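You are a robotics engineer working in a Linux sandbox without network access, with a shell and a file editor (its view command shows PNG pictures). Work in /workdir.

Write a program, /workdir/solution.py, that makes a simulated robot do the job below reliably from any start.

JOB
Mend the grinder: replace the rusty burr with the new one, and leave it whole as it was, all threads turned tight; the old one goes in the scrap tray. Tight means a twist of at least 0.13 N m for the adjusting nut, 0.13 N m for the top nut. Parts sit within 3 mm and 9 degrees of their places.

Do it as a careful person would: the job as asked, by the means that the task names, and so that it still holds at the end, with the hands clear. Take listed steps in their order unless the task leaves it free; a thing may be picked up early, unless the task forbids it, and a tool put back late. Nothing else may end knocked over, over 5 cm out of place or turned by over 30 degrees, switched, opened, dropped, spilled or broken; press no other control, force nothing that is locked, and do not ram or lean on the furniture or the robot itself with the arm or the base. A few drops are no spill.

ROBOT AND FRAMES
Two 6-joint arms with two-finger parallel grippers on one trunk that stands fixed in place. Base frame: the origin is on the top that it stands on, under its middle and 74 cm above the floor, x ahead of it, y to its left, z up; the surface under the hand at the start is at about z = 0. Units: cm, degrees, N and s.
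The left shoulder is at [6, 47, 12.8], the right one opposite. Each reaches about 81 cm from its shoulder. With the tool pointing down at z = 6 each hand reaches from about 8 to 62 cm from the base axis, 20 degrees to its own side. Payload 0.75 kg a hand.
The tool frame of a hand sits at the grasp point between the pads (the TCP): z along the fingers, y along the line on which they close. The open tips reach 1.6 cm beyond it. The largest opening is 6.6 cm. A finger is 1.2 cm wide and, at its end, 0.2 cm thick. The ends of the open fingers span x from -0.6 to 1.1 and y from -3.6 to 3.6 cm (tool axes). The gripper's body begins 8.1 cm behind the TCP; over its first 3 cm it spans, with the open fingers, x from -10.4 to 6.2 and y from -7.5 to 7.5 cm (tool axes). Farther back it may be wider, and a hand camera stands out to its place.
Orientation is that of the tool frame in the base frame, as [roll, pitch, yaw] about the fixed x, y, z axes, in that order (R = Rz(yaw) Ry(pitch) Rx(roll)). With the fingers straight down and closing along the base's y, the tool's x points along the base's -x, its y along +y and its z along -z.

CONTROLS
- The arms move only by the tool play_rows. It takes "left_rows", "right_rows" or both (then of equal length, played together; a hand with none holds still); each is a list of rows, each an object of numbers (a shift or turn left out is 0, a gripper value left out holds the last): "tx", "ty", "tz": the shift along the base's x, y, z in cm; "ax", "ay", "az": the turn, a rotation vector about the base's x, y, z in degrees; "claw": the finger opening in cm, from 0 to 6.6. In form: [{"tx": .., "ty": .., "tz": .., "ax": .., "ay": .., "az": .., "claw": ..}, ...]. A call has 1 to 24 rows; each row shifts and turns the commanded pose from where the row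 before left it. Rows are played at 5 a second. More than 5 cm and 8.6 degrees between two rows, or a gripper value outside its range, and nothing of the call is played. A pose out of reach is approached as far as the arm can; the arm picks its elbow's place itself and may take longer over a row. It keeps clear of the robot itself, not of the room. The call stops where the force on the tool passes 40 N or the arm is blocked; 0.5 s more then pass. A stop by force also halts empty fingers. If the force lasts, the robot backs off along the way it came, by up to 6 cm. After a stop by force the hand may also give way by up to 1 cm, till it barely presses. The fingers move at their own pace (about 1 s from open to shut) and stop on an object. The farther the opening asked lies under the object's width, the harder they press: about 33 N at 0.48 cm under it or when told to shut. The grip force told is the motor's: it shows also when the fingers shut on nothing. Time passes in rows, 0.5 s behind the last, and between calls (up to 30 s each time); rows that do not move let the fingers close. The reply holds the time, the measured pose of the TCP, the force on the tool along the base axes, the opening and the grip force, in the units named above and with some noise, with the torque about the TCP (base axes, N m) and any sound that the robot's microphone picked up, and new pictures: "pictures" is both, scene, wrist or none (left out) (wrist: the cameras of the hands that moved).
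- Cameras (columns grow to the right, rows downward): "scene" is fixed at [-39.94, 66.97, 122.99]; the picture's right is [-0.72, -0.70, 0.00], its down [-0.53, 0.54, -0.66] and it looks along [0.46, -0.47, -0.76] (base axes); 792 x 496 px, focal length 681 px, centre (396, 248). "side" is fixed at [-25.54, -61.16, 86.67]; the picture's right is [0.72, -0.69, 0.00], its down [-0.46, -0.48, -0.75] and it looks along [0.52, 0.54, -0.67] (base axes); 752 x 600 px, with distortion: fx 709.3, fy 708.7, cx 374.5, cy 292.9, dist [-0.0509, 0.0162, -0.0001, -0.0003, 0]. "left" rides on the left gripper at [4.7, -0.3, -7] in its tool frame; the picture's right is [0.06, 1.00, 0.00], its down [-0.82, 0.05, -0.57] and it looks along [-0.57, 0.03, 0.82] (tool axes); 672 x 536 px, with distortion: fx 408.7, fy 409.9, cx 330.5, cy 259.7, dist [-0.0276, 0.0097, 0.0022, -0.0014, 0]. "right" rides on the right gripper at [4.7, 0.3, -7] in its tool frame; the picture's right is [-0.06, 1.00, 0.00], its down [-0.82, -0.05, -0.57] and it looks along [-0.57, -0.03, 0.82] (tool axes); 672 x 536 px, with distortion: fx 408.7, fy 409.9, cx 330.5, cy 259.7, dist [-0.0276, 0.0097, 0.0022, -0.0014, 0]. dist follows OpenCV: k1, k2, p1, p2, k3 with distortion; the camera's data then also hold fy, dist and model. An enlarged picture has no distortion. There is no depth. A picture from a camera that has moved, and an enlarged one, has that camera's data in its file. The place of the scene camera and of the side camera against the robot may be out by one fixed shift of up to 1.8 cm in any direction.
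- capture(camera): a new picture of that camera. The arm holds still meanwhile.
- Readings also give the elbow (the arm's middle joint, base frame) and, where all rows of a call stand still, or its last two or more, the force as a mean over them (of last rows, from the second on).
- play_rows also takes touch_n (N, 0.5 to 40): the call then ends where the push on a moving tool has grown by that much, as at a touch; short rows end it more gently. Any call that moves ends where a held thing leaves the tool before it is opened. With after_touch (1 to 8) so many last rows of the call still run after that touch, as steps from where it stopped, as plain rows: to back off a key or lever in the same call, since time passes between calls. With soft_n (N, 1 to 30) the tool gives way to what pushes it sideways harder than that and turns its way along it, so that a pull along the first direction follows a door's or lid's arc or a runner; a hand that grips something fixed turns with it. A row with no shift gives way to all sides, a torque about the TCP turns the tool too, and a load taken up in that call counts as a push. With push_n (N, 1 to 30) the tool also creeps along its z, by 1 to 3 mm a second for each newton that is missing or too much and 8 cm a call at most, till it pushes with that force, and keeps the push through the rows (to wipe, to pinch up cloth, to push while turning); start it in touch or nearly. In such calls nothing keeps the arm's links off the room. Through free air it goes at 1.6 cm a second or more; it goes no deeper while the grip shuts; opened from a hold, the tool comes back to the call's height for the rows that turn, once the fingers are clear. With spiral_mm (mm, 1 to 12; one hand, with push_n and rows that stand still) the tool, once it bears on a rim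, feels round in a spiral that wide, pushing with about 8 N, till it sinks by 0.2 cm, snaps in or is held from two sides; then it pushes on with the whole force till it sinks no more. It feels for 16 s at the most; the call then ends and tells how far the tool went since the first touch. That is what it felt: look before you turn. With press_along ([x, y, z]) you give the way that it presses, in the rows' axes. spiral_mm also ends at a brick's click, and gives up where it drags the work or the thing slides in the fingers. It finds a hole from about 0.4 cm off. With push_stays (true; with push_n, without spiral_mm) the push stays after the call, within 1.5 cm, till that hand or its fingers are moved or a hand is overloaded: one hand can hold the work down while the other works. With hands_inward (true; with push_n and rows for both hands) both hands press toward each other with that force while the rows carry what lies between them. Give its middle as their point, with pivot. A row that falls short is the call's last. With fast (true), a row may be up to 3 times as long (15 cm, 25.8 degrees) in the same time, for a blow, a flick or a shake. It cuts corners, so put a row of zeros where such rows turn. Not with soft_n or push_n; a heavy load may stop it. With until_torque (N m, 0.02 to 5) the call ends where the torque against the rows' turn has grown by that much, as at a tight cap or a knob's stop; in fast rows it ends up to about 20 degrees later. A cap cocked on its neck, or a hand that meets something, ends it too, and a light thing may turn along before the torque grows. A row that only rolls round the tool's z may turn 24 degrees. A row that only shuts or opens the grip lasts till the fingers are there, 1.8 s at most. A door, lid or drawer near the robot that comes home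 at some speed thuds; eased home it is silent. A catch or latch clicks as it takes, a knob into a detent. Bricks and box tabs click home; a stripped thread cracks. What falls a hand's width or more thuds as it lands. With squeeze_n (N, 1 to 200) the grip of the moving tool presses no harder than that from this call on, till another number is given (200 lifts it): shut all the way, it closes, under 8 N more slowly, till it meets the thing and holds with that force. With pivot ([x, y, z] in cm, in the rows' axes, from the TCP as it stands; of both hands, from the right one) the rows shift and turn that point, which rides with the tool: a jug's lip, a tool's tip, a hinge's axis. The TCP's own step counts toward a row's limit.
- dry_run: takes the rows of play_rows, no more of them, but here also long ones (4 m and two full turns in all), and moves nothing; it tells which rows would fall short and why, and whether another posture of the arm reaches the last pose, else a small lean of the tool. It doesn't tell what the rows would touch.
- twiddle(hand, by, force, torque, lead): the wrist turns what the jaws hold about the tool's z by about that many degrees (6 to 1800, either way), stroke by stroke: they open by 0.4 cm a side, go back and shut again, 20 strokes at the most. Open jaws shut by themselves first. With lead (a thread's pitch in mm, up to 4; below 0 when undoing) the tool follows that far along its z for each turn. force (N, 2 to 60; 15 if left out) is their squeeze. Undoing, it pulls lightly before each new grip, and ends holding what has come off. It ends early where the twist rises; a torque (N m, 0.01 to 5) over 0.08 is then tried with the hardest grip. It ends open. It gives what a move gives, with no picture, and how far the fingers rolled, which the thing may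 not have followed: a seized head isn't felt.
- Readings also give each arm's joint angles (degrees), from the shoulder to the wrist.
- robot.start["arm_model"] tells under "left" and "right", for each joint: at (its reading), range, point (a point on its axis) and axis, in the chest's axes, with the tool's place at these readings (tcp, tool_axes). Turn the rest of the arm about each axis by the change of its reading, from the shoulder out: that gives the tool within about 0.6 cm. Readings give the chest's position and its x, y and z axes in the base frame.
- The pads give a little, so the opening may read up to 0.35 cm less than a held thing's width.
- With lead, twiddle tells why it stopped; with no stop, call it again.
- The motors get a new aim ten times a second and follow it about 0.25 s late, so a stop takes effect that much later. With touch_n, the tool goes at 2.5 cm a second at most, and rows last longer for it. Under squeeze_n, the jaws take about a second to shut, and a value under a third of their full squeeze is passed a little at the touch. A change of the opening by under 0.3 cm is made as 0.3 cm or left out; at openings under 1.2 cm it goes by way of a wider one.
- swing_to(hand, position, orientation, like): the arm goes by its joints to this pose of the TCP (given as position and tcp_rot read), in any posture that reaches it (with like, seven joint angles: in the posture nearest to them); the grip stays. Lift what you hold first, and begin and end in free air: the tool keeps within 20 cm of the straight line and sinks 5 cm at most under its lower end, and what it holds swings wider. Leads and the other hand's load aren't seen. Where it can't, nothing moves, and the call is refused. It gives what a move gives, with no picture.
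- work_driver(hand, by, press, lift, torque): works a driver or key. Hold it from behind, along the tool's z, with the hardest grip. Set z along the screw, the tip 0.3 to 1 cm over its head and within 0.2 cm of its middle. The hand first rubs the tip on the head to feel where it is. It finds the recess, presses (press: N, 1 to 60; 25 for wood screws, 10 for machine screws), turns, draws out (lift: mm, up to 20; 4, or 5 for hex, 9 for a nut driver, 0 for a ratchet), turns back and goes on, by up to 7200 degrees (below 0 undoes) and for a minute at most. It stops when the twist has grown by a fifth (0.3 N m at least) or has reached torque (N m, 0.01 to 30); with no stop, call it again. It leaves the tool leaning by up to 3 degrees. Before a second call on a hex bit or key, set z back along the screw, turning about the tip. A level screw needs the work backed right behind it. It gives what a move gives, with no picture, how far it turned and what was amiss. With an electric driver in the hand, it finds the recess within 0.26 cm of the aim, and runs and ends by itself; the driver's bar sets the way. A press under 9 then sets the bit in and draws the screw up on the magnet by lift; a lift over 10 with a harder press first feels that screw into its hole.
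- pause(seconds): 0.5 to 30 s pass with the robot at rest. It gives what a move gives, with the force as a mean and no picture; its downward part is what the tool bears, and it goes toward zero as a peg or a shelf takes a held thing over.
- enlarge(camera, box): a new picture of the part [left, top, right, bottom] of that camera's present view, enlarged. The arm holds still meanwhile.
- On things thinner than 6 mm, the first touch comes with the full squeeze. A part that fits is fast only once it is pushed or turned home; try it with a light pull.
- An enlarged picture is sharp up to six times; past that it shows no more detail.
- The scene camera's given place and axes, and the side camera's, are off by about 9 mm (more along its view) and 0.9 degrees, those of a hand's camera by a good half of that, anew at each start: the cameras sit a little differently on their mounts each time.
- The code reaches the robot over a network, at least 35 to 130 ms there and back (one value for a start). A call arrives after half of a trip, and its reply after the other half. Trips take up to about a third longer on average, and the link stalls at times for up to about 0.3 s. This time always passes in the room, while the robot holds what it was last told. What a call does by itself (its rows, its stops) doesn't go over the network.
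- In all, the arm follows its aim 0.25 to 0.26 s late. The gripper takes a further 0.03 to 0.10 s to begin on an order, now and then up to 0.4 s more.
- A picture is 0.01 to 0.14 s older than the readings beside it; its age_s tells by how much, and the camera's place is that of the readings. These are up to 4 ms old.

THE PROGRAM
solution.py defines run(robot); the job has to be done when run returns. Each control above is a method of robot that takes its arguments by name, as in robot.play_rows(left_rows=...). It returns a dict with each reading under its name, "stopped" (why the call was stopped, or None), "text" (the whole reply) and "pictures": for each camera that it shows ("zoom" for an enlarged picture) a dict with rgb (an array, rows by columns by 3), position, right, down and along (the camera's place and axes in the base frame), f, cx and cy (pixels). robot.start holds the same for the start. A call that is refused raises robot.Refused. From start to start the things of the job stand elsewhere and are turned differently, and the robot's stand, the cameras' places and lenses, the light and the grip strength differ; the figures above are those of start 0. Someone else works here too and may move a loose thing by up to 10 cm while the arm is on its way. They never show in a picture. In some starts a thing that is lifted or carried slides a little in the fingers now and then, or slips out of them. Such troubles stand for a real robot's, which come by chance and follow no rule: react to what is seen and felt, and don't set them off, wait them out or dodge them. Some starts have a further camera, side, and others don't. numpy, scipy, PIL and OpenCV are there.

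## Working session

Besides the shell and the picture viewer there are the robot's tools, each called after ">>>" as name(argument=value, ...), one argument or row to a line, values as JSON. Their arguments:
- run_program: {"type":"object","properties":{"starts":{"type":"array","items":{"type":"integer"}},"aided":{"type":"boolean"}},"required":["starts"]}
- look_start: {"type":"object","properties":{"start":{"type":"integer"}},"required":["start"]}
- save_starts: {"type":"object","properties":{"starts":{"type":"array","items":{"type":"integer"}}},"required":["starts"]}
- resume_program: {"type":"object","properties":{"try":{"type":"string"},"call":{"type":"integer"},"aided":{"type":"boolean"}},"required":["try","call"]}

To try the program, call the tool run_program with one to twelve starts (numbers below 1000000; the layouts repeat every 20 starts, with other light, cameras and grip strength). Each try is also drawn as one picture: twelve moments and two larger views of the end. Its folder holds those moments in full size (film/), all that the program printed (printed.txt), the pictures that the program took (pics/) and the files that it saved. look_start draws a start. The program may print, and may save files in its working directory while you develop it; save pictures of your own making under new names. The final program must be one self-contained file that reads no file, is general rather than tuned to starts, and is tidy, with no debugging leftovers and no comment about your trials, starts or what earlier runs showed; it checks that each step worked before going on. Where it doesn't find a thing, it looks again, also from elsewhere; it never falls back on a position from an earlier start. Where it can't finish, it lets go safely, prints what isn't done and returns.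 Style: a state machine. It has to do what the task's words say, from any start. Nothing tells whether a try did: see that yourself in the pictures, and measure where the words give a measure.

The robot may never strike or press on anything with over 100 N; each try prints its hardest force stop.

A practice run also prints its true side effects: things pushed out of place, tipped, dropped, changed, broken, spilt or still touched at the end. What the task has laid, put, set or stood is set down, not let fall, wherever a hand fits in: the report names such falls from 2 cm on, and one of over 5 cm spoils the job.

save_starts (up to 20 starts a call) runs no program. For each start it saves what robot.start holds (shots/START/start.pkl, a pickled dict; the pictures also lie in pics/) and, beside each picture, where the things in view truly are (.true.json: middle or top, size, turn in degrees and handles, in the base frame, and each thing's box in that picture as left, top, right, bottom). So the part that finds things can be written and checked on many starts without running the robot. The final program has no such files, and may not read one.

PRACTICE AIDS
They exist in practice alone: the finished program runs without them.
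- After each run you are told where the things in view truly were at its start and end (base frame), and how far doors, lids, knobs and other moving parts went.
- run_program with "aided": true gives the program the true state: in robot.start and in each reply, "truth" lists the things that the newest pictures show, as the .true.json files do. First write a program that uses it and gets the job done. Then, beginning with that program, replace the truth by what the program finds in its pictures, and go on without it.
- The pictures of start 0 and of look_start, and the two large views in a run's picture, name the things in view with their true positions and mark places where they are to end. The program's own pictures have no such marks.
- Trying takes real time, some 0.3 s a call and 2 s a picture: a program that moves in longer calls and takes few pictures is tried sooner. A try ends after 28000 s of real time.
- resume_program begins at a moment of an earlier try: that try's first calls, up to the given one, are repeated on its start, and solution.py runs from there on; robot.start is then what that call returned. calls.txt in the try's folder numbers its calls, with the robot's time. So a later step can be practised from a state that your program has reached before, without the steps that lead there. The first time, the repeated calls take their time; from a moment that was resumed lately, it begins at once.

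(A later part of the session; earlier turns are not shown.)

>>> run_program(
  starts=[800,802,809,811,816,818],
  aided=true,
)

```text
start 800: the program ran to its end; ended at 603 s after 395 calls; force stops 0; side effects: boxmill crank is still touched; picture: runs/033_start800/film.png
truly, at the start (base frame, cm): grinder middle [15.9, 7.7, 9.3], turned -92.0 degrees; burr middle [11.8, -3.3, 1.8], turned 29.0 degrees; hopper cover middle [16.2, 7.6, 12.2], turned -92.0 degrees; locking collar middle [16.2, 7.6, 15.5], turned -92.0 degrees; grinder crank middle [16.0, 3.4, 17.9], turned -92.0 degrees; adjusting nut middle [16.2, 7.6, 14.6], turned -92.0 degrees; top nut middle [16.2, 7.6, 18.4], turned -92.0 degrees; boxmill scrap top [14.9, -13.3, 0.4], turned -94.0 degrees; leaflet middle [35.8, 32.9, 13.3], turned -87.0 degrees
truly, at the end (base frame, cm): grinder middle [15.9, 7.7, 9.3], turned -92.0 degrees; burr middle [11.8, -3.3, 1.8], turned 29.0 degrees; hopper cover middle [16.2, 7.7, 12.2], turned -92.0 degrees; locking collar middle [16.2, 7.7, 15.6], turned -92.0 degrees; grinder crank middle [28.3, 42.2, 32.1], turned 0.0 degrees; adjusting nut middle [16.2, 7.7, 14.6], turned -92.0 degrees; top nut middle [19.4, 24.0, 1.0], turned -146.0 degrees; boxmill scrap top [14.9, -13.3, 0.4], turned -94.0 degrees; leaflet middle [35.8, 32.9, 13.3], turned -87.0 degrees; scrap tray middle [14.9, -13.3, 1.1], turned -94.0 degrees
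Trouble: no hand can get at the burr.
Trouble: no hand can get at the burr.
Trouble: no hand can get at the burr.
Trouble: no hand can get at the burr.
Trouble: no hand can get at the burr.
Trouble: no hand can get at the burr.
Trouble: no hand can get at the burr.
Trouble: no hand can get at the burr.
Trouble: no hand can get at the burr.
Trouble: high <= 0.
Trouble: high <= 0.
Trouble: high <= 0.
Trouble: high <= 0.
Trouble: high <= 0.
Trouble: high <= 0.
Trouble: high <= 0.
Trouble: high <= 0.
Trouble: high <= 0.
[('burr', 'FAILED'), ('top nut', 'OK')] stuck

start 802: the program ran to its end; ended at 818 s after 558 calls; force stops 0; side effects: none; picture: runs/033_start802/film.png
truly, at the start (base frame, cm): grinder middle [30.6, 10.3, 9.3], turned -103.0 degrees; burr middle [20.3, -1.6, 1.8], turned -170.0 degrees; hopper cover middle [30.9, 10.2, 12.2], turned -103.0 degrees; locking collar middle [30.9, 10.2, 15.5], turned -103.0 degrees; grinder crank middle [30.0, 6.1, 17.9], turned -103.0 degrees; adjusting nut middle [30.9, 10.2, 14.6], turned -103.0 degrees; top nut middle [30.9, 10.2, 18.4], turned -103.0 degrees; boxmill scrap top [33.5, -12.2, 0.4], turned -135.0 degrees; scrap tray middle [33.5, -12.2, 1.1], turned -135.0 degrees; leaflet middle [58.4, 19.9, 13.3], turned -96.0 degrees
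truly, at the end (base frame, cm): grinder middle [30.7, 10.4, 9.3], turned -102.0 degrees; burr middle [32.0, 25.9, 1.8], turned 135.0 degrees; hopper cover middle [31.0, 10.3, 12.2], turned -102.0 degrees; locking collar middle [31.0, 10.4, 15.6], turned -102.0 degrees; grinder crank middle [15.9, -4.3, 2.0], turned -90.0 degrees; adjusting nut middle [31.0, 10.3, 14.6], turned -102.0 degrees; top nut middle [5.4, 35.2, 1.2], turned -64.0 degrees; boxmill scrap top [33.5, -12.2, 0.4], turned -135.0 degrees; scrap tray middle [33.5, -12.2, 1.1], turned -135.0 degrees
Trouble: the top nut is nowhere to be seen.
[('burr', 'OK'), ('top nut', 'FAILED'), ('crank', 'OK')]

start 809: the program ran to its end; ended at 405 s after 316 calls; force stops 0; side effects: boxmill crank is still touched; picture: runs/033_start809/film.png
truly, at the start (base frame, cm): grinder middle [18.9, 16.6, 9.3], turned -135.0 degrees; burr middle [30.0, -8.0, 1.8], turned 172.0 degrees; hopper cover middle [19.1, 16.4, 12.2], turned -135.0 degrees; locking collar middle [19.1, 16.4, 15.5], turned -135.0 degrees; grinder crank middle [16.1, 13.3, 17.9], turned -135.0 degrees; adjusting nut middle [19.1, 16.4, 14.6], turned -135.0 degrees; top nut middle [19.1, 16.4, 18.4], turned -135.0 degrees; boxmill scrap top [25.0, -20.0, 0.4], turned -90.0 degrees; leaflet middle [46.0, 25.9, 13.3], turned -97.0 degrees; scrap tray middle [25.0, -20.0, 1.1], turned -90.0 degrees
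truly, at the end (base frame, cm): grinder middle [18.9, 16.5, 9.3], turned -135.0 degrees; burr middle [28.0, 30.1, 1.8], turned 135.0 degrees; hopper cover middle [19.1, 16.4, 12.2], turned -135.0 degrees; locking collar middle [19.1, 16.4, 15.6], turned -134.0 degrees; grinder crank middle [28.7, 42.1, 31.3], turned 0.0 degrees; adjusting nut middle [19.1, 16.4, 14.6], turned -134.0 degrees; top nut middle [13.9, 0.0, 1.0], turned -97.0 degrees; boxmill scrap top [25.0, -20.0, 0.4], turned -90.0 degrees; leaflet middle [46.0, 25.9, 13.3], turned -97.0 degrees; scrap tray middle [25.0, -20.0, 1.1], turned -90.0 degrees
Trouble: high <= 0.
Trouble: high <= 0.
Trouble: high <= 0.
Trouble: high <= 0.
Trouble: high <= 0.
Trouble: high <= 0.
Trouble: high <= 0.
Trouble: high <= 0.
Trouble: high <= 0.
[('burr', 'OK'), ('top nut', 'OK')] stuck

start 811: the program ran to its end; ended at 800 s after 585 calls; force stops 0; side effects: none; picture: runs/033_start811/film.png
truly, at the start (base frame, cm): grinder middle [24.7, 8.1, 9.3], turned -119.0 degrees; burr middle [9.6, -7.2, 1.8], turned 134.0 degrees; hopper cover middle [24.9, 8.0, 12.2], turned -119.0 degrees; locking collar middle [24.9, 8.0, 15.5], turned -119.0 degrees; grinder crank middle [22.9, 4.3, 17.9], turned -119.0 degrees; adjusting nut middle [24.9, 8.0, 14.6], turned -119.0 degrees; top nut middle [24.9, 8.0, 18.4], turned -119.0 degrees; boxmill scrap top [30.0, -20.0, 0.4], turned -90.0 degrees; scrap tray middle [30.0, -20.0, 1.1], turned -90.0 degrees
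truly, at the end (base frame, cm): grinder middle [24.7, 8.1, 9.3], turned -119.0 degrees; burr middle [10.1, 13.9, 1.8], turned -92.0 degrees; hopper cover middle [24.9, 8.0, 12.2], turned -119.0 degrees; locking collar middle [24.9, 8.0, 15.6], turned -118.0 degrees; grinder crank middle [43.0, 12.8, 2.0], turned -46.0 degrees; adjusting nut middle [24.9, 8.0, 14.6], turned -119.0 degrees; top nut middle [2.0, 19.9, 1.0], turned -29.0 degrees; boxmill scrap top [30.0, -20.0, 0.4], turned -90.0 degrees; leaflet middle [59.1, 35.5, 13.3], turned -81.0 degrees; scrap tray middle [30.0, -20.0, 1.1], turned -90.0 degrees
Trouble: the left arm did not get through (stopped in row 7 (left hand): the held thing left the tool; the commanded pose is now the measured one).
[('burr', 'OK'), ('top nut', 'OK'), ('crank', 'OK')]

start 816: the program ran to its end; ended at 880 s after 548 calls; force stops 0; side effects: none; picture: runs/033_start816/film.png
truly, at the start (base frame, cm): grinder middle [17.4, 5.0, 9.3], turned -145.0 degrees; burr middle [14.6, -17.8, 1.8], turned 127.0 degrees; hopper cover middle [17.6, 4.7, 12.2], turned -145.0 degrees; locking collar middle [17.6, 4.7, 15.5], turned -145.0 degrees; grinder crank middle [14.1, 2.3, 17.9], turned -145.0 degrees; adjusting nut middle [17.6, 4.7, 14.6], turned -145.0 degrees; top nut middle [17.6, 4.7, 18.4], turned -145.0 degrees; boxmill scrap top [30.0, -20.0, 0.4], turned -90.0 degrees; scrap tray middle [30.0, -20.0, 1.1], turned -90.0 degrees; leaflet middle [59.3, 26.5, 13.3], turned -89.0 degrees
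truly, at the end (base frame, cm): grinder middle [17.4, 5.0, 9.3], turned -145.0 degrees; burr middle [52.6, -37.3, 1.8], turned 76.0 degrees; hopper cover middle [17.6, 4.7, 12.2], turned -145.0 degrees; locking collar middle [17.6, 4.8, 15.6], turned -145.0 degrees; grinder crank middle [5.0, 16.8, 2.0], turned -135.0 degrees; adjusting nut middle [17.6, 4.7, 14.6], turned -145.0 degrees; top nut middle [39.9, 59.4, 1.3], turned -114.0 degrees; boxmill scrap top [30.0, -20.0, 0.4], turned -90.0 degrees; scrap tray middle [30.0, -20.0, 1.1], turned -90.0 degrees
Trouble: the burr is not where it was.
Trouble: the burr is nowhere to be seen.
Trouble: the top nut is nowhere to be seen.
[('burr', 'FAILED'), ('top nut', 'FAILED'), ('crank', 'OK')]

start 818: the program ran to its end; ended at 1743 s after 1221 calls; force stops 0; side effects: none; picture: runs/033_start818/film.png
truly, at the start (base frame, cm): grinder middle [30.6, 5.4, 9.3], turned -104.0 degrees; burr middle [9.9, -9.3, 1.8], turned 111.0 degrees; hopper cover middle [30.8, 5.3, 12.2], turned -104.0 degrees; locking collar middle [30.8, 5.3, 15.5], turned -104.0 degrees; grinder crank middle [29.8, 1.2, 17.9], turned -104.0 degrees; adjusting nut middle [30.8, 5.3, 14.6], turned -104.0 degrees; top nut middle [30.8, 5.3, 18.4], turned -104.0 degrees; boxmill scrap top [23.6, -13.8, 0.4], turned -1.0 degrees; scrap tray middle [23.6, -13.8, 1.1], turned -1.0 degrees; leaflet middle [54.9, 37.3, 13.3], turned -93.0 degrees
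truly, at the end (base frame, cm): grinder middle [30.6, 5.4, 9.3], turned -104.0 degrees; burr middle [15.7, 15.8, 1.8], turned 90.0 degrees; hopper cover middle [30.8, 5.3, 12.2], turned -104.0 degrees; locking collar middle [30.8, 5.3, 15.6], turned -104.0 degrees; grinder crank middle [13.7, 1.3, 2.0], turned -90.0 degrees; adjusting nut middle [30.8, 5.3, 14.6], turned -104.0 degrees; top nut middle [3.7, 11.9, 1.0], turned 153.0 degrees; boxmill scrap top [23.6, -13.8, 0.4], turned -1.0 degrees; scrap tray middle [23.6, -13.8, 1.1], turned -1.0 degrees
Trouble: the top nut is not where it was.
Trouble: the top nut has moved.
Trouble: the top nut has moved.
Trouble: the top nut has moved.
Trouble: the top nut is not where it was.
Trouble: the top nut is not where it was.
Trouble: the top nut has moved.
Trouble: the top nut is not where it was.
Trouble: the top nut has moved.
Trouble: the left arm did not get through (stopped in row 8 (left hand): the held thing left the tool; the commanded pose is now the measured one).
[('burr', 'OK'), ('top nut', 'FAILED'), ('crank', 'OK')]
```

```bash
cd /workdir; cat dev/lg.sh; for s in 816 802 818; do echo == $s; grep -n -E "##|Trouble" runs/033_start$s/log.txt | cut -c1-200; done
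```

```text
# lg.sh run from to [exclude-regex]
awk -v a=$2 -v b=$3 '$1>=a && $1<=b' /workdir/runs/$1/log.txt | grep -v "allows True" | grep -Ev "${4:-sight d|settle n[0-5] }" | sed -E 's/^ *([0-9]+) +[0-9]+ +/\1 /; s/ +/ /g; s/([^0-9])0\./\1./g; s/\.0 / /g; s/\[ /[/g; s/ \]/]/g; s/adjusting nut/adj/; s/ miss//; s/ True//' | cut -c1-${W:-175}
== 816
36:  64  122 ## laid burr [ 44. -34.] tilt 60
50:  89  157 -- pick_up right Trouble('the burr is not where it was') grinder [ 17.85   4.96 215.32] T[[17.4, 5.0] z0.0 y-145.0 t0] 
94: 208  381 -- search left Trouble('the burr is nowhere to be seen') grinder [ 17.83   4.97 215.32] T[[17.4, 5.0] z0.0 y-145.0 t0] 
103: 215  394 ## FAILED burr T[[52.6, -37.3] z0.0 y76.0 t0]
156: 306  514 ## laid top nut [30. 14.] tilt 69
195: 395  683 -- search right Trouble('the top nut is nowhere to be seen') grinder [ 17.82   4.97 215.28] T[[17.4, 5.0] z0.0 y-145.0 t0] 
204: 404  694 ## FAILED top nut T[[39.9, 59.4] z-0.4 y-114.0 t90]
222: 438  731 ## laid crank [34. 20.] tilt 68
238: 466  775 ## laid crank [18. 26.] tilt 86
282: 548  879 ## OK crank T[[5.0, 16.8] z0.0 y-135.0 t0]
== 802
30:  62   92 ## laid burr [40. 24.] tilt 68
46:  95  145 ## laid burr [18. 26.] tilt 90
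90: 174  248 ## OK burr T[[32.0, 25.9] z0.0 y135.0 t0]
146: 289  389 ## laid top nut [16. 10.] tilt 69
191: 384  577 -- search right Trouble('the top nut is nowhere to be seen') grinder [ 30.94  10.39 258.12] T[[30.7, 10.4] z0.0 y-102.0 t0] 
200: 393  591 ## FAILED top nut T[[5.4, 35.2] z-0.2 y-64.0 t90]
218: 426  624 ## laid crank [12. 12.] tilt 71
234: 455  671 ## laid crank [14. 16.] tilt 86
282: 558  818 ## OK crank T[[15.9, -4.3] z0.0 y-90.0 t0]
== 818
41:  66  112 ## laid burr [34. 22.] tilt 68
57:  96  157 ## laid burr [12. 18.] tilt 90
101: 180  264 ## OK burr T[[15.7, 15.8] z0.0 y90.0 t0]
161: 296  407 ## laid top nut [34. 26.] tilt 68
173: 317  435 -- pick_up left Trouble('the top nut is not where it was') grinder [ 31.03   5.44 255.65] T[[30.6, 5.4] z0.0 y-104.0 t0] 
193: 362  510 -- pick_up left Trouble('the top nut has moved') grinder [ 31.02   5.47 255.65] T[[30.6, 5.4] z0.0 y-104.0 t0] 
209: 405  558 -- pick_up left Trouble('the top nut has moved') grinder [ 31.04   5.44 255.67] T[[30.6, 5.4] z0.0 y-104.0 t0] 
230: 454  620 ## laid top nut [30. 20.] tilt 69
409: 749 1080 -- pick_up left Trouble('the top nut has moved') grinder [ 31.07   5.42 255.64] T[[30.6, 5.4] z0.0 y-104.0 t0] 
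434: 803 1154 -- pick_up left Trouble('the top nut is not where it was') grinder [ 31.02   5.48 255.64] T[[30.6, 5.4] z0.0 y-104.0 t0] 
468: 869 1268 -- pick_up left Trouble('the top nut is not where it was') grinder [ 31.04   5.45 255.74] T[[30.6, 5.4] z0.0 y-104.0 t0] 
488: 914 1341 -- pick_up left Trouble('the top nut has moved') grinder [ 31.06   5.45 255.7 ] T[[30.6, 5.4] z0.0 y-104.0 t0] 
513: 966 1404 -- pick_up left Trouble('the top nut is not where it was') grinder [ 31.05   5.5  255.71] T[[30.6, 5.4] z0.0 y-104.0 t0] 
538:1019 1495 -- pick_up left Trouble('the top nut has moved') grinder [ 31.05   5.49 255.78] T[[30.6, 5.4] z0.0 y-104.0 t0] 
548:1048 1524 ## FAILED top nut T[[3.7, 11.9] z-0.4 y153.0 t162]
566:1080 1552 ## laid crank [34. 24.] tilt 69
582:1110 1597 ## laid crank [28. 26.] tilt 86
649:1221 1743 ## OK crank T[[13.7, 1.3] z0.0 y-90.0 t0]
```

```bash
cd /workdir; cat src/f_scene.py src/g_plan.py
```

```text
# ---------------------------------------------------------------- what is where

MIDDLE, EXTENT = np.array([20.0, 0.0]), 55      # the part of the table that is mapped
CELLS, MAP = lattice(MIDDLE, EXTENT, 1), (2 * EXTENT + 1,) * 2
PATCH = np.ones((3, 3))                         # a cell and its neighbours
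BETWEEN = 36                                    # how far from its middle the work between the two arms reaches
SIGHT = 45                                      # how far from a hand's camera the table is made out
LYING = spread(0.4, 0.4, 0.25, 0.5, 0.5, 10)    # how far a thing on the table may be from a guess of its pose


class Shot(namedtuple('Shot', 'arm q view front')):
    """A hand camera's picture with the arm's posture and what was in the hand."""

    @property
    def camera(self):
        return self.arm.forward(self.q + self.arm.offsets) @ self.arm.mount


class Scene:
    """What is known of the grinder, the loose things and the table, and how it is found out."""

    def __init__(self, arms):
        self.arms = arms
        self.calibration = Calibration(arms)
        self.stack = {name: PARTS[name].seat for name in ['rusty burr', *UPPER_PARTS]}
        self.lying = {name: upright(*MIDDLE) for name in ('tray', 'burr')}
        self.missing = set(self.lying)
        self.rolls = {}     # for things that have strayed, and so may have fallen over: the angle at which they lie
        self.held = None
        self.room = None    # for each cell: how far it is from all that is not known to be bare table
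        self.mishaps = []   # the poses in which a hand has met with trouble

    @property
    def grinder(self):
        return self.calibration.grinder

    @property
    def top(self):
        return [None, *self.stack][-1]

    @property
    def scrapped(self):
        """Whether the rusty burr lies in the tray."""
        burr, tray = self.lying.get('rusty burr'), self.lying['tray']
        return burr is not None and 'rusty burr' not in self.missing and np.abs((inv(tray) @ burr)[:2, 3]).max() < 4.5

    def on_shaft(self, z, yaw=0.0):
        return self.grinder @ upright(0, 0, z, yaw)

    def nearest(self, pose):
        return min(self.arms, key=lambda arm: norm(pose[:2, 3] - arm.shoulder[:2]))

    def pose_of(self, name):
        return self.lying[name] @ rolled(name, self.rolls.get(name, 0))

    def front(self, arm):
        """What rides in front of the arm's camera."""
        held = [] if arm.hold is None else [(PARTS[self.held].shape, inv(arm.mount) @ arm.hold)]
        return [*held, arm.hand()]

    def shoot(self, arm, box=None):
        return Shot(arm, arm.q, arm.look(box), self.front(arm))

    def shown(self, arm, tool, solids, pose):
        """How much of that body's outline the camera would show with the tool there."""
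        return Outline(arm.lens, [(solids, inv(tool @ arm.mount) @ pose), *self.front(arm)], traced=[0]).weight.sum()

    def open_view(self, arm, tool, solids, pose):
        """The nearest tool pose beside the given one from which the held part leaves enough of that body in view."""
        ahead, left = heading(facing(tool)), heading(facing(tool) + 90)
        tools = [tool] + [shifted(tool, (*(y * left - 2 * ahead), 0)) for y in (5, -5, 8, -8, 11, -11)]
        shown = [self.shown(arm, T, solids, pose) for T in tools]
        enough = min(150, 0.85 * max(shown))
        order = sorted(range(len(tools)), key=lambda k: (-min(shown[k], enough), (k + 1) // 2, -arm.spare(tools[k])))
        return next(tools[k] for k in order if k == 0 or arm.allows(tools[k]))

    def bodies(self, *without):
        """The shapes and poses of all whose place is known."""
        names = sorted(set(self.lying) - self.missing - set(without))
        loose = [(THINGS[name].shape, self.pose_of(name)) for name in names]
        return [*loose, (grinder_shape(self.stack), self.grinder)]

    def obstacles(self, *without):
        return columns(TRUNK + [solid for shape, pose in self.bodies(*without) for solid in placed(shape, pose)])

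    # ---- the first survey

    def fit_mount(self, arm, shots):
        """Finds how the camera sits on the hand from the fingers, which alone stay dark in all its pictures."""
        view = copy(shots[0].view)
        view.rgb = np.max([shot.view.rgb for shot in shots], 0)
        fit = best(Fit(view, *arm.hand(), spread(0.5, 0.5, 0.6, 0.3, 0.3, 0.3), reach) for reach in (70, 40))
        if not sound(fit, 0.85):
            raise Trouble(f'the {arm.side} fingers are not to be made out')
        self.calibration.set_mount(arm, inv(fit.pose))

    def guess_grinder(self, views):
        """Places the grinder where most of the (view, camera) pairs show a red patch as large as its cover."""
        places = [place for view, camera in views for area, place in red_patches(view, camera, 11.5)
                  if 35 < area < 110 and np.abs(place - MIDDLE).max() < BETWEEN]
        if not places:
            raise Trouble('the grinder is not in sight')
        groups = [[other for other in places if norm(other - place) < 6] for place in places]
        self.calibration.place_grinder(upright(*np.median(max(groups, key=len), 0)), 3)

    def calibrate(self, arm, first):
        """Takes a picture of the grinder at rest and learns the arm's errors from it."""
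        shot = self.shoot(arm)
        fit = self.match(shot, grinder_shape(self.stack), 7, 48 if first else 18)
        if first:
            self.calibration.place_grinder(shot.camera @ fit.pose, 3)
        self.calibration.update(arm, fit)
        return shot

    def find_crank(self, shots):
        """Turns the grinder's frame by quarters till its x runs along the crank."""
        def evidence(yaw):
            return sum((self.fit_crank(shot, yaw).hit - 0.5).sum() for shot in shots)

        self.calibration.state[-1] += max((0, 90, 180, 270), key=evidence)

    # ---- the table

    def table(self, shot):
        """The cells that the picture shows beside all that is known, and their colours."""
        view, to_camera = shot.view, inv(shot.camera)
        seen = apply(to_camera, np.c_[CELLS, np.zeros(len(CELLS))])
        pixels = view.project(seen)
        near = norm(CELLS - shot.camera[:2, 3], axis=1) < SIGHT
        cells = np.flatnonzero(view.inside(pixels, 3) & (seen[:, 2] > 5) & near)
        known = [(shape, to_camera @ pose) for shape, pose in self.bodies()] + shot.front
        covered = cv2.dilate(Outline(view, known, traced=[]).layers, np.ones((13, 13)))
        cells = cells[covered[tuple(pixels[cells, ::-1].astype(int).T)] == 0]
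        return cells, log_colour(view.sample(pixels[cells] + lattice((0, 0), 2, 2)[:, None]).mean(0))

    def chart(self, shots):
        """Takes the table to be bare as far as its yellow, in the mean of all pictures, goes on without a step."""
        total, count = np.zeros((2, len(CELLS)))
        for arm in self.arms:
            cells, colours = map(np.concatenate, zip(*[self.table(shot) for shot in shots if shot.arm is arm]))
            np.add.at(total, cells, light(colours) * off_table(colours)[:, 2])
            np.add.at(count, cells, light(colours))
        yellow = np.where(count > 0, total / np.maximum(count, 1), 1).reshape(MAP)
        even = ndimage.binary_opening(ndimage.morphological_gradient(yellow, footprint=PATCH) < 0.03, PATCH)
        labels, number = ndimage.label(even)
        stretches = [labels == k + 1 for k in range(number)]
        table = [stretch for stretch in stretches if stretch.sum() > 300 and abs(yellow[stretch].mean()) < 0.035]
        if not table:
            raise Trouble('the bare table is not to be made out')
        self.measure_room(ndimage.binary_dilation(np.any(table, 0), PATCH).ravel())

    def measure_room(self, bare):
        """Works out the room from the bare cells and those that known things take up."""
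        bare = bare | (cKDTree(self.obstacles(*self.rolls)[:, :2]).query(CELLS)[0] < 4)
        bare = ndimage.binary_closing(bare.reshape(MAP), PATCH)
        self.room = (ndimage.distance_transform_edt(bare) - ndimage.distance_transform_edt(~bare)).ravel()

    def room_at(self, points):
        cells = np.atleast_2d(points)[:, :2] - MIDDLE + EXTENT
        return ndimage.map_coordinates(self.room.reshape(MAP), cells.T[::-1], order=1, mode='nearest')

    def bar(self, place):
        self.measure_room((self.room > 0) & (norm(CELLS - place, axis=1) > 4))

    # ---- the grinder

    def match(self, shot, solids, reach, swing):
        """Fits the grinder where it is expected or, failing that, within that reach and swing of there.

        Its round parts fit at any turn, so the farther it seems to have turned, the more support that takes."""
        pose, covariance = self.calibration.predict(shot.arm)
        covariance = 4 * covariance + spread(0.1, 0.1, 0.1, 0.3, 0.3, 0.5)
        fit = best([Fit(shot.view, solids, pose, covariance, 12, before=shot.front)], 60)
        any_turn = swing >= 45
        if any_turn or not sound(fit, 0.75):
            yaws = yaw_of(self.grinder) + np.arange(-swing, swing + 1, 6)
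            guesses = sweep(shot.view, shot.camera, solids, self.grinder[:3, 3], reach, yaws, shot.front)
            moved = best((Fit(shot.view, solids, inv(shot.camera) @ guess, spread(1, 1, 1, 4, 4, 4), 18,
                              before=shot.front) for guess in guesses[:4]), 60)
            doubt = 0 if any_turn or moved is None else abs(yaw_of(inv(pose) @ moved.pose)) / 250
            fit = moved if fit is None or sound(moved, fit.support + doubt) else fit
        if not sound(fit, 0.6):
            raise Trouble('the grinder is not where it was')
        return fit

    def sight(self, arm, unsure=None, afresh=False):
        """Looks at the grinder and, if enough of it is in view, corrects its place against the arm."""
        shot, solids = self.shoot(arm), grinder_shape(self.stack, unsure)
        if self.shown(arm, arm.pose, solids, self.grinder) > 80:
            fit = self.match(shot, solids, *((12, 36) if afresh else (3, 12)))
            change = twist_of(inv(self.grinder) @ shot.camera @ fit.pose)
            self.calibration.loosen(0.03 + 0.5 * norm(change[:2]), 0.1 + 0.5 * abs(change[5]))
            self.calibration.update(arm, fit)
        return shot

    def gauge(self, arm):
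        """Looks at the grinder and measures how high its top part sits. False if the part is not on the shaft."""
        name, part = self.top, PARTS[self.top]
        shot = self.sight(arm, unsure=name)
        grinder = inv(shot.camera) @ self.grinder
        below = grinder_shape({other: z for other, z in self.stack.items() if other != name})

        def fit_at(z):
            return Fit(shot.view, part.shape, grinder @ frame((0, 0, z), (0, part.droop, 0)),
                       spread(0.05, 0.05, 0.3, 2, 3, 6), 8 + part.droop,
                       [(below, grinder)], [(shaft_above(z + part.height), grinder), *shot.front])

        fits = [fit_at(self.stack[name])]
        if not sound(best(fits), 0.7):
            fits += map(fit_at, np.arange(part.seat, CLEAR, 0.4))
        fit = best(fits)
        if sound(fit, 0.5):
            self.stack[name] = (inv(grinder) @ fit.pose)[2, 3]
        return sound(fit, 0.5)

    def fit_crank(self, shot, yaw):
        grinder = inv(shot.camera) @ self.grinder
        return Fit(shot.view, PARTS['crank'].shape, grinder @ upright(0, 0, PARTS['crank'].seat, yaw),
                   spread(0.1, 0.1, 0.1, 1, 1, 2), 6, [(BODY, grinder)], shot.front)

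    def crank_turn(self, arm):
        """Looks how far the crank of the whole grinder is turned on its shaft."""
        shot = self.sight(arm, afresh=True)
        fit = best(self.fit_crank(shot, yaw) for yaw in range(-6, 7))
        if not sound(fit, 0.4):
            raise Trouble('the crank is not to be made out')
        return yaw_of(inv(self.grinder) @ shot.camera @ fit.pose)

    def rise(self, arm, most):
        """How far the grinder has come off the table with a hand that has risen by the most."""
        shot = self.shoot(arm)
        pose, covariance = self.calibration.predict(arm)
        covariance = 4 * covariance + spread(0.2, 0.2, 0.3, 1, 1, 1)
        fit = best((Fit(shot.view, grinder_shape(self.stack), pose @ upright(0, 0, z), covariance, 10,
                        before=shot.front) for z in (0, most / 2, most)), least=80)
        return (inv(pose) @ fit.pose)[2, 3] if sound(fit, 0.6) else 0.0

    # ---- loose things

    def vacant(self, name, pose):
        """Whether the part can lie there. One that has not strayed may have hidden the table from the survey."""
        place = apply(pose, np.mean([solid.points.mean(0) for solid in PARTS[name].shape], 0))[:2]
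        others = [T[:2, 3] for other, T in self.lying.items() if other not in (name, 'tray', *self.missing)]
        return self.room_at(place)[0] > (1 if name in self.rolls else -3) and all(norm(place - p) > 2 for p in others)

    def spot(self, name, shot, reach, support, around=None):
        """Takes the thing to lie where the picture shows it, within reach of its last place or another.

        Gives the support for that, or 0 if there is less than asked."""
        thing, last = THINGS[name], self.lying[name]
        size, centre = radius_of(thing.shape), last[:3, 3] if around is None else around
        front = shot.front + [(grinder_shape(self.stack), inv(shot.camera) @ self.grinder)] * (name in self.missing)
        fits = {}
        for roll in [0, *thing.rolls * (name in self.rolls)]:
            stance, period = rolled(name, roll), 360 if roll % 180 else thing.period
            axes = np.kron(np.eye(2), stance[:3, :3])
            yaws = yaw_of(last) + np.arange(-period / 2, period / 2 + 1, min(22.5, 70 / size))
            poses = [pose for pose in sweep(shot.view, shot.camera, thing.shape, centre, reach, yaws, front, stance)
                     if name == 'tray' or self.vacant(name, pose)]
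            for pose in [last @ stance] * (name not in self.missing) + poses[:4]:
                fit = Fit(shot.view, thing.shape, inv(shot.camera) @ pose, axes.T @ LYING @ axes, 10, before=front)
                fits[fit] = roll
        shown = 0.75 * (around is not None)
        fit = best((fit for fit in fits if fit.tint > 0.22 and fit.shown > shown), least=min(10 * size, 45))
        if not sound(fit, support):
            return 0
        self.lying[name] = levelled(shot.camera @ fit.pose @ inv(rolled(name, fits[fit])))
        self.missing.discard(name)
        if name in self.rolls:
            self.rolls[name] = fits[fit]
        self.measure_room(self.room > 0)
        return fit.support

    def blots(self, shot):
        """The places where something small and unknown shows amid bare table."""
        cells, colours = self.table(shot)
        bare = (self.room[cells] > 2) & (norm(CELLS[cells], axis=1) > 8)
        odd, off = np.zeros(MAP, np.uint8), off_table(colours[bare])
        odd.flat[cells[bare]] = (norm(off[:, 1:], axis=1) > 0.06) | (np.abs(off[:, 0]) > 0.3)
        _, _, sizes, middles = cv2.connectedComponentsWithStats(odd)
        return [middle + MIDDLE - EXTENT for middle, area in zip(middles, sizes[:, cv2.CC_STAT_AREA]) if 2 < area < 250]

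    def seek(self, arm, name):
        """Looks for a missing thing all over the picture; for one that has strayed, closely at blots and the tray."""
        shot, reach = self.shoot(arm), max(radius_of(THINGS[name].shape) + 1.5, 4)
        if name not in self.rolls:
            return self.spot(name, shot, BETWEEN, THINGS[name].sure)
        last, tray = self.lying[name][:2, 3], self.lying['tray'][:2, 3]
        places = self.blots(shot) + [tray] * bool(norm(tray - last) < 15)
        for place in sorted(places, key=lambda place: norm(place - last))[:8]:
            seen = apply(inv(shot.camera), (*place, 0))
            if shot.view.inside(shot.view.project(seen)):
                close = self.shoot(arm, shot.view.box_round(seen, 12 * shot.view.f / seen[2]))
                if self.spot(name, close, reach, 0.62, (*place, 0)):
                    return True
        return False

    def locate(self, arm, name):
        """Finds a thing on the table under the hand. False if it lies so differently that plans have to change."""
        shot, last = self.shoot(arm), self.pose_of(name)
        if not (self.spot(name, shot, 2, 0.42 if self.rolls.get(name) else 0.58) or self.spot(name, shot, 12, 0.72)):
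            self.lose(name, last)
            raise Trouble(f'the {name} is not where it was')
        change = twist_of(inv(last) @ self.pose_of(name))
        return norm(change[:3]) < 1.5 and norm(change[3:]) < 15

    def measure_hold(self, arm, closely=False):
        """Measures how the part sits in the fingers. False if that is not to be made out."""
        part = PARTS[self.held]
        if not arm.grips(part.width):
            raise Trouble(f'the {self.held} is not held as it should be')
        if crosswise(arm.hold):
            return False
        view, axes = arm.look(), np.kron(np.eye(2), arm.hold[:3, :3])
        prior = axes.T @ spread(0.3, 0.3, 0.3, 1.5, 4, 4) @ axes

        def fit_after(x=0.0, z=0.0, tilt=0.0):
            slide = frame(PADS + (x, 0, z), (0, tilt, 0)) @ frame(-PADS)
            return Fit(view, part.shape, inv(arm.mount) @ slide @ arm.hold, prior, 14, before=[arm.hand()])

        fit = best([fit_after()])
        if not sound(fit, 0.75):
            slid = best(fit_after(x, z, tilt) for x in (0, -0.5, 0.5) for z in (0, 0.5) for tilt in (0, -12, 12))
            fit = slid if fit is None or sound(slid, fit.support + 0.15) else fit
        if sound(fit, 0.5) and closely:
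            view = arm.look(view.box_round(apply(fit.pose, (0, 0, 0.7 * part.height)), view.size[1] / 5))
            prior = inv(inv(prior) + 0.3 * fit.information)
            fit = best([Fit(view, part.shape, fit.pose, prior, 8, before=[arm.hand()])])
        if sound(fit, 0.5):
            arm.hold = arm.mount @ fit.pose
        return sound(fit, 0.5)

    def forget(self, name):
        for record in (self.stack, self.lying, self.rolls):
            record.pop(name, None)
        self.missing.discard(name)

    def take(self, arm, name, pose):
        """The part that had that pose is now in the hand, midway between the fingers."""
        part, hold = PARTS[name], inv(arm.pose) @ pose
        gripped = apply(hold, part.handle if self.rolls.get(name) else (0, 0, part.tips))
        self.held, arm.hold = name, shifted(hold, (0, -gripped[1], 0))
        self.forget(name)

    def put_on(self, name, z):
        self.forget(name)
        self.stack[name] = z

    def lose(self, name, pose):
        """The part has to be looked for, below that pose first."""
        self.forget(name)
        self.lying[name] = upright(*pose[:2, 3], 0, yaw_of(pose))
        self.missing.add(name)
        self.rolls[name] = 0

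    def let_go(self, arm):
        """The name and the pose of the part that leaves the hand."""
        name, pose = self.held, arm.pose @ arm.hold
        self.held = arm.hold = None
        return name, pose


# ---------------------------------------------------------------- choosing grips and places

SPARE_OPENING = 1.4     # how much wider than a part the fingers stand on their way round it
DETOUR = 6.0            # the awkwardness that is worth handing a part to the other arm
LEANS = (42, -30)       # the farthest that the hand leans close over the table: camera down, and camera up
TOPPLING = 28           # a part that is let go with more tilt than this may fall back on its side


def ranked(options):
    """Of (cost, choice) pairs, the choices that can be made, best first."""
    return [choice for cost, choice in sorted(options, key=lambda option: option[0]) if cost < np.inf]


class Planner:
    """Weighs the ways to hold, fit and put down one part by how awkward they are for an arm."""

    def __init__(self, scene, name):
        self.scene, self.name, self.part = scene, name, PARTS[name]
        self.obstacles = scene.obstacles(name, *['tray'] * (name == 'rusty burr'))

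    def strain(self, arm, tool, on_table=True):
        """Infinite where the pose is out of reach or the hand would strike something."""
        if not arm.reaches(tool):
            return np.inf
        balls = arm.balls(tool, self.part.width + SPARE_OPENING)
        overhang, height = balls[:, 3] - self.scene.room_at(balls), balls[:, 2] - balls[:, 3]
        cost = (arm.attitude(tool)[2] / 160) ** 2 + tilt_of(tool) / 6 + 0.2 * max(0, 4 - arm.spare(tool))
        cost += 0.25 * np.clip(overhang[height < TRAVEL] + 2, 0, 6).max(initial=0) ** 2
        if not on_table:
            return cost
        if np.any((overhang > height / 3)[:-FOREARM_BALLS]):
            return np.inf
        cost += 4 * sum(norm(twist_of(inv(tool) @ pose)) < 25 for pose in self.scene.mishaps)
        apart = balls[:, None, :3] - self.obstacles
        apart[..., 2] = np.maximum(apart[..., 2], 0)
        clearance = (norm(apart, axis=2).min(1) - balls[:, 3]).min()
        return cost + max(0, 2.5 - clearance) ** 2 if clearance > 0.3 else np.inf

    def holds(self):
        """Poses of the part in the hand, each with its drawback.

        The crank's arm is best kept in view, and a flat part leaves little room for fingers that lean."""
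        crank, flat = self.name == 'crank', self.part.tips < 1
        for face in range(-45, 46, 15) if crank else range(0, 360, 15):
            for lean in (0, 4, 8, 12, -6, -12):
                tool = pointing_down((0, 0, self.part.tips + TIPS - PADS[2]), face, lean) @ frame(-PADS)
                yield inv(tool), crank * abs(face) / 40 + flat * DETOUR * (abs(lean) > 4)

    def righting_holds(self, roll):
        """Holds on a part that has fallen over. The farther the hand leans to take it, the more it can tip it up."""
        for face in (90, -90):
            for taking, leaving in (LEANS, LEANS[::-1]):
                for share in (1, 0.7, 0.35, 0, -0.4):
                    lean = np.copysign(roll, leaving) + share * taking
                    tilt = abs(lean - leaving)
                    tool = pointing_down(self.part.handle, face, lean) @ frame(-PADS)
                    yield inv(tool), tilt / 3 + 3 * (tilt > TOPPLING)

    def knob_holds(self, favoured):
        """Arms and holds with a finger on either side of the fitted crank's knob, best first."""
        holds = [inv(pointing_down(self.part.handle, face, lean) @ frame(-PADS))
                 for face in (0, 180, 25, -25, 155, -155) for lean in (0, 8, -8, 16, -16)]
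        pose = self.scene.on_shaft(self.part.seat)
        return ranked((self.strain(arm, pose @ inv(hold), False) + 5 * abs(hold[1, 0]) + 2 * (arm is not favoured),
                       (arm, hold)) for arm in self.scene.arms for hold in holds)

    def along_shaft(self, arm, hold, yaw):
        tools = [self.scene.on_shaft(z, yaw) @ inv(hold) for z in (GUIDED, self.part.seat)]
        return max(self.strain(arm, tool, False) for tool in tools) if arm.reaches(tools[0]) else np.inf

    def goal(self, arm, hold):
        """The cost and the yaw of the best way to bring the held part to where it is to end, turned as it was."""
        if crosswise(hold):
            return np.inf, 0
        if self.name == 'rusty burr':
            middle = self.scene.lying['tray'][:2, 3]
            return min((self.strain(arm, upright(*middle, TRAY_FLOOR, yaw) @ inv(hold)), yaw)
                       for yaw in range(0, 360, 30))
        turned = 1.5 * (self.name in ('collar', 'cover'))
        return min((self.along_shaft(arm, hold, yaw) + turned * (yaw != 0), yaw)
                   for yaw in range(0, 360, self.part.period or 30))

    def lift_off(self, arm):
        """The best hold for taking the part off the shaft."""
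        options = [(self.along_shaft(arm, hold, 0) + drawback, hold) for hold, drawback in self.holds()]
        options = sorted((option for option in options if option[0] < np.inf), key=lambda option: option[0])
        if not options:
            raise Trouble(f'the {self.name} is out of reach')
        if self.name == 'rusty burr':
            options = [(cost + min(self.goal(arm, hold)[0], DETOUR), hold) for cost, hold in options[:30]]
        return min(options, key=lambda option: option[0])[1]

    def pick_ups(self, arms, detour):
        """Arms and holds for taking the part from the table, best first."""
        options, pose, roll = [], self.scene.pose_of(self.name), self.scene.rolls.get(self.name)
        for arm in arms:
            for hold, drawback in self.righting_holds(roll) if roll else self.holds():
                cost = self.strain(arm, pose @ inv(hold)) + drawback
                options += [(cost + min(self.goal(arm, hold)[0], detour), (arm, hold))] if cost < np.inf else []
        return ranked(options)

    def relapse(self, pose):
        """The drawback of the best next hold, if the part leans so far in that pose that it may fall back."""
        tilt = np.degrees(np.arctan2(pose[2, 1], pose[2, 2]))
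        if abs(tilt) < TOPPLING:
            return 0
        roll = min(self.part.rolls, key=lambda roll: abs(wrap(roll - tilt)))
        fallen = upright(*pose[:2, 3], 0, yaw_of(pose)) @ rolled(self.name, roll)
        return next((drawback for hold, drawback in sorted(self.righting_holds(roll), key=lambda option: option[1])
                     for arm in self.scene.arms if self.strain(arm, fallen @ inv(hold)) < np.inf), 100)

    def kept_free(self):
        """The room that is kept for the cover, which is the largest part and the last to be put down."""
        if 'cover' not in self.scene.stack or self.name == 'cover':
            return []
        cover, arm = Planner(self.scene, 'cover'), self.scene.nearest(self.scene.grinder)
        return [columns(placed(cover.part.shape, pose)) for pose in cover.parkings(arm, cover.lift_off(arm))[:1]]

    def parkings(self, arm, hold, partner=None):
        """Poses on bare table for the part, best first. Those that both arms reach are kept for handing over."""
        scene = self.scene
        spots = lattice(MIDDLE, BETWEEN + 4, 4 if crosswise(hold) else 2)
        spots = spots[(spots[:, 0] > -5) & (scene.room_at(spots) > 3)]
        stretch = np.max([norm(spots - each.shoulder[:2], axis=1) for each in (arm, partner or arm)], 0)
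        remoteness = 0.06 * np.abs(stretch - 33) + 0.3 * np.maximum(27 - stretch, 0)
        remoteness += 0.02 * norm(spots - scene.grinder[:2, 3], axis=1) + 0.5 * np.maximum(2 - spots[:, 0], 0)
        if not partner:
            remoteness += 1.5 * np.all([norm(spots - each.shoulder[:2], axis=1) < 60 for each in scene.arms], 0)
        stance = np.eye(4)
        if crosswise(hold):
            tipped = [pointing_down((0, 0, 0), 0, lean) @ hold for lean in LEANS]
            stance = grounded(self.part.shape, max(tipped, key=lambda pose: pose[2, 2]))
        others = cKDTree(np.concatenate([scene.obstacles(), *self.kept_free()])[:, :2])
        foot, upright_holds = columns(self.part.shape), [each for each, _ in self.holds() if tilt_of(each) < 1][::2]
        options = []
        for k in np.argsort(remoteness):
            if len(options) > 8 and remoteness[k] > min(cost for cost, _ in options):
                break
            here = []
            for yaw in range(0, 360, 45):
                pose = upright(*spots[k], 0, yaw) @ stance
                taken = apply(pose, foot)
                gap = min(others.query(taken[:, :2])[0].min(), scene.room_at(taken).min())
                cost = self.strain(arm, pose @ inv(hold)) if gap > 1.6 else np.inf
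                crowding = 0.3 * max(0, 7 - gap) + 2 * max(0, 3 - gap)
                here += [(cost + crowding + self.relapse(pose), pose)] if cost < np.inf else []
            cost, pose = min(here, key=lambda option: option[0], default=(np.inf, None))
            if partner and cost < np.inf:
                cost += min(self.strain(partner, upright(*pose[:2, 3], 0, yaw_of(pose)) @ inv(each))
                            for each in upright_holds)
            options += [(cost + remoteness[k], pose)] if cost < np.inf else []
        return ranked(options)
```

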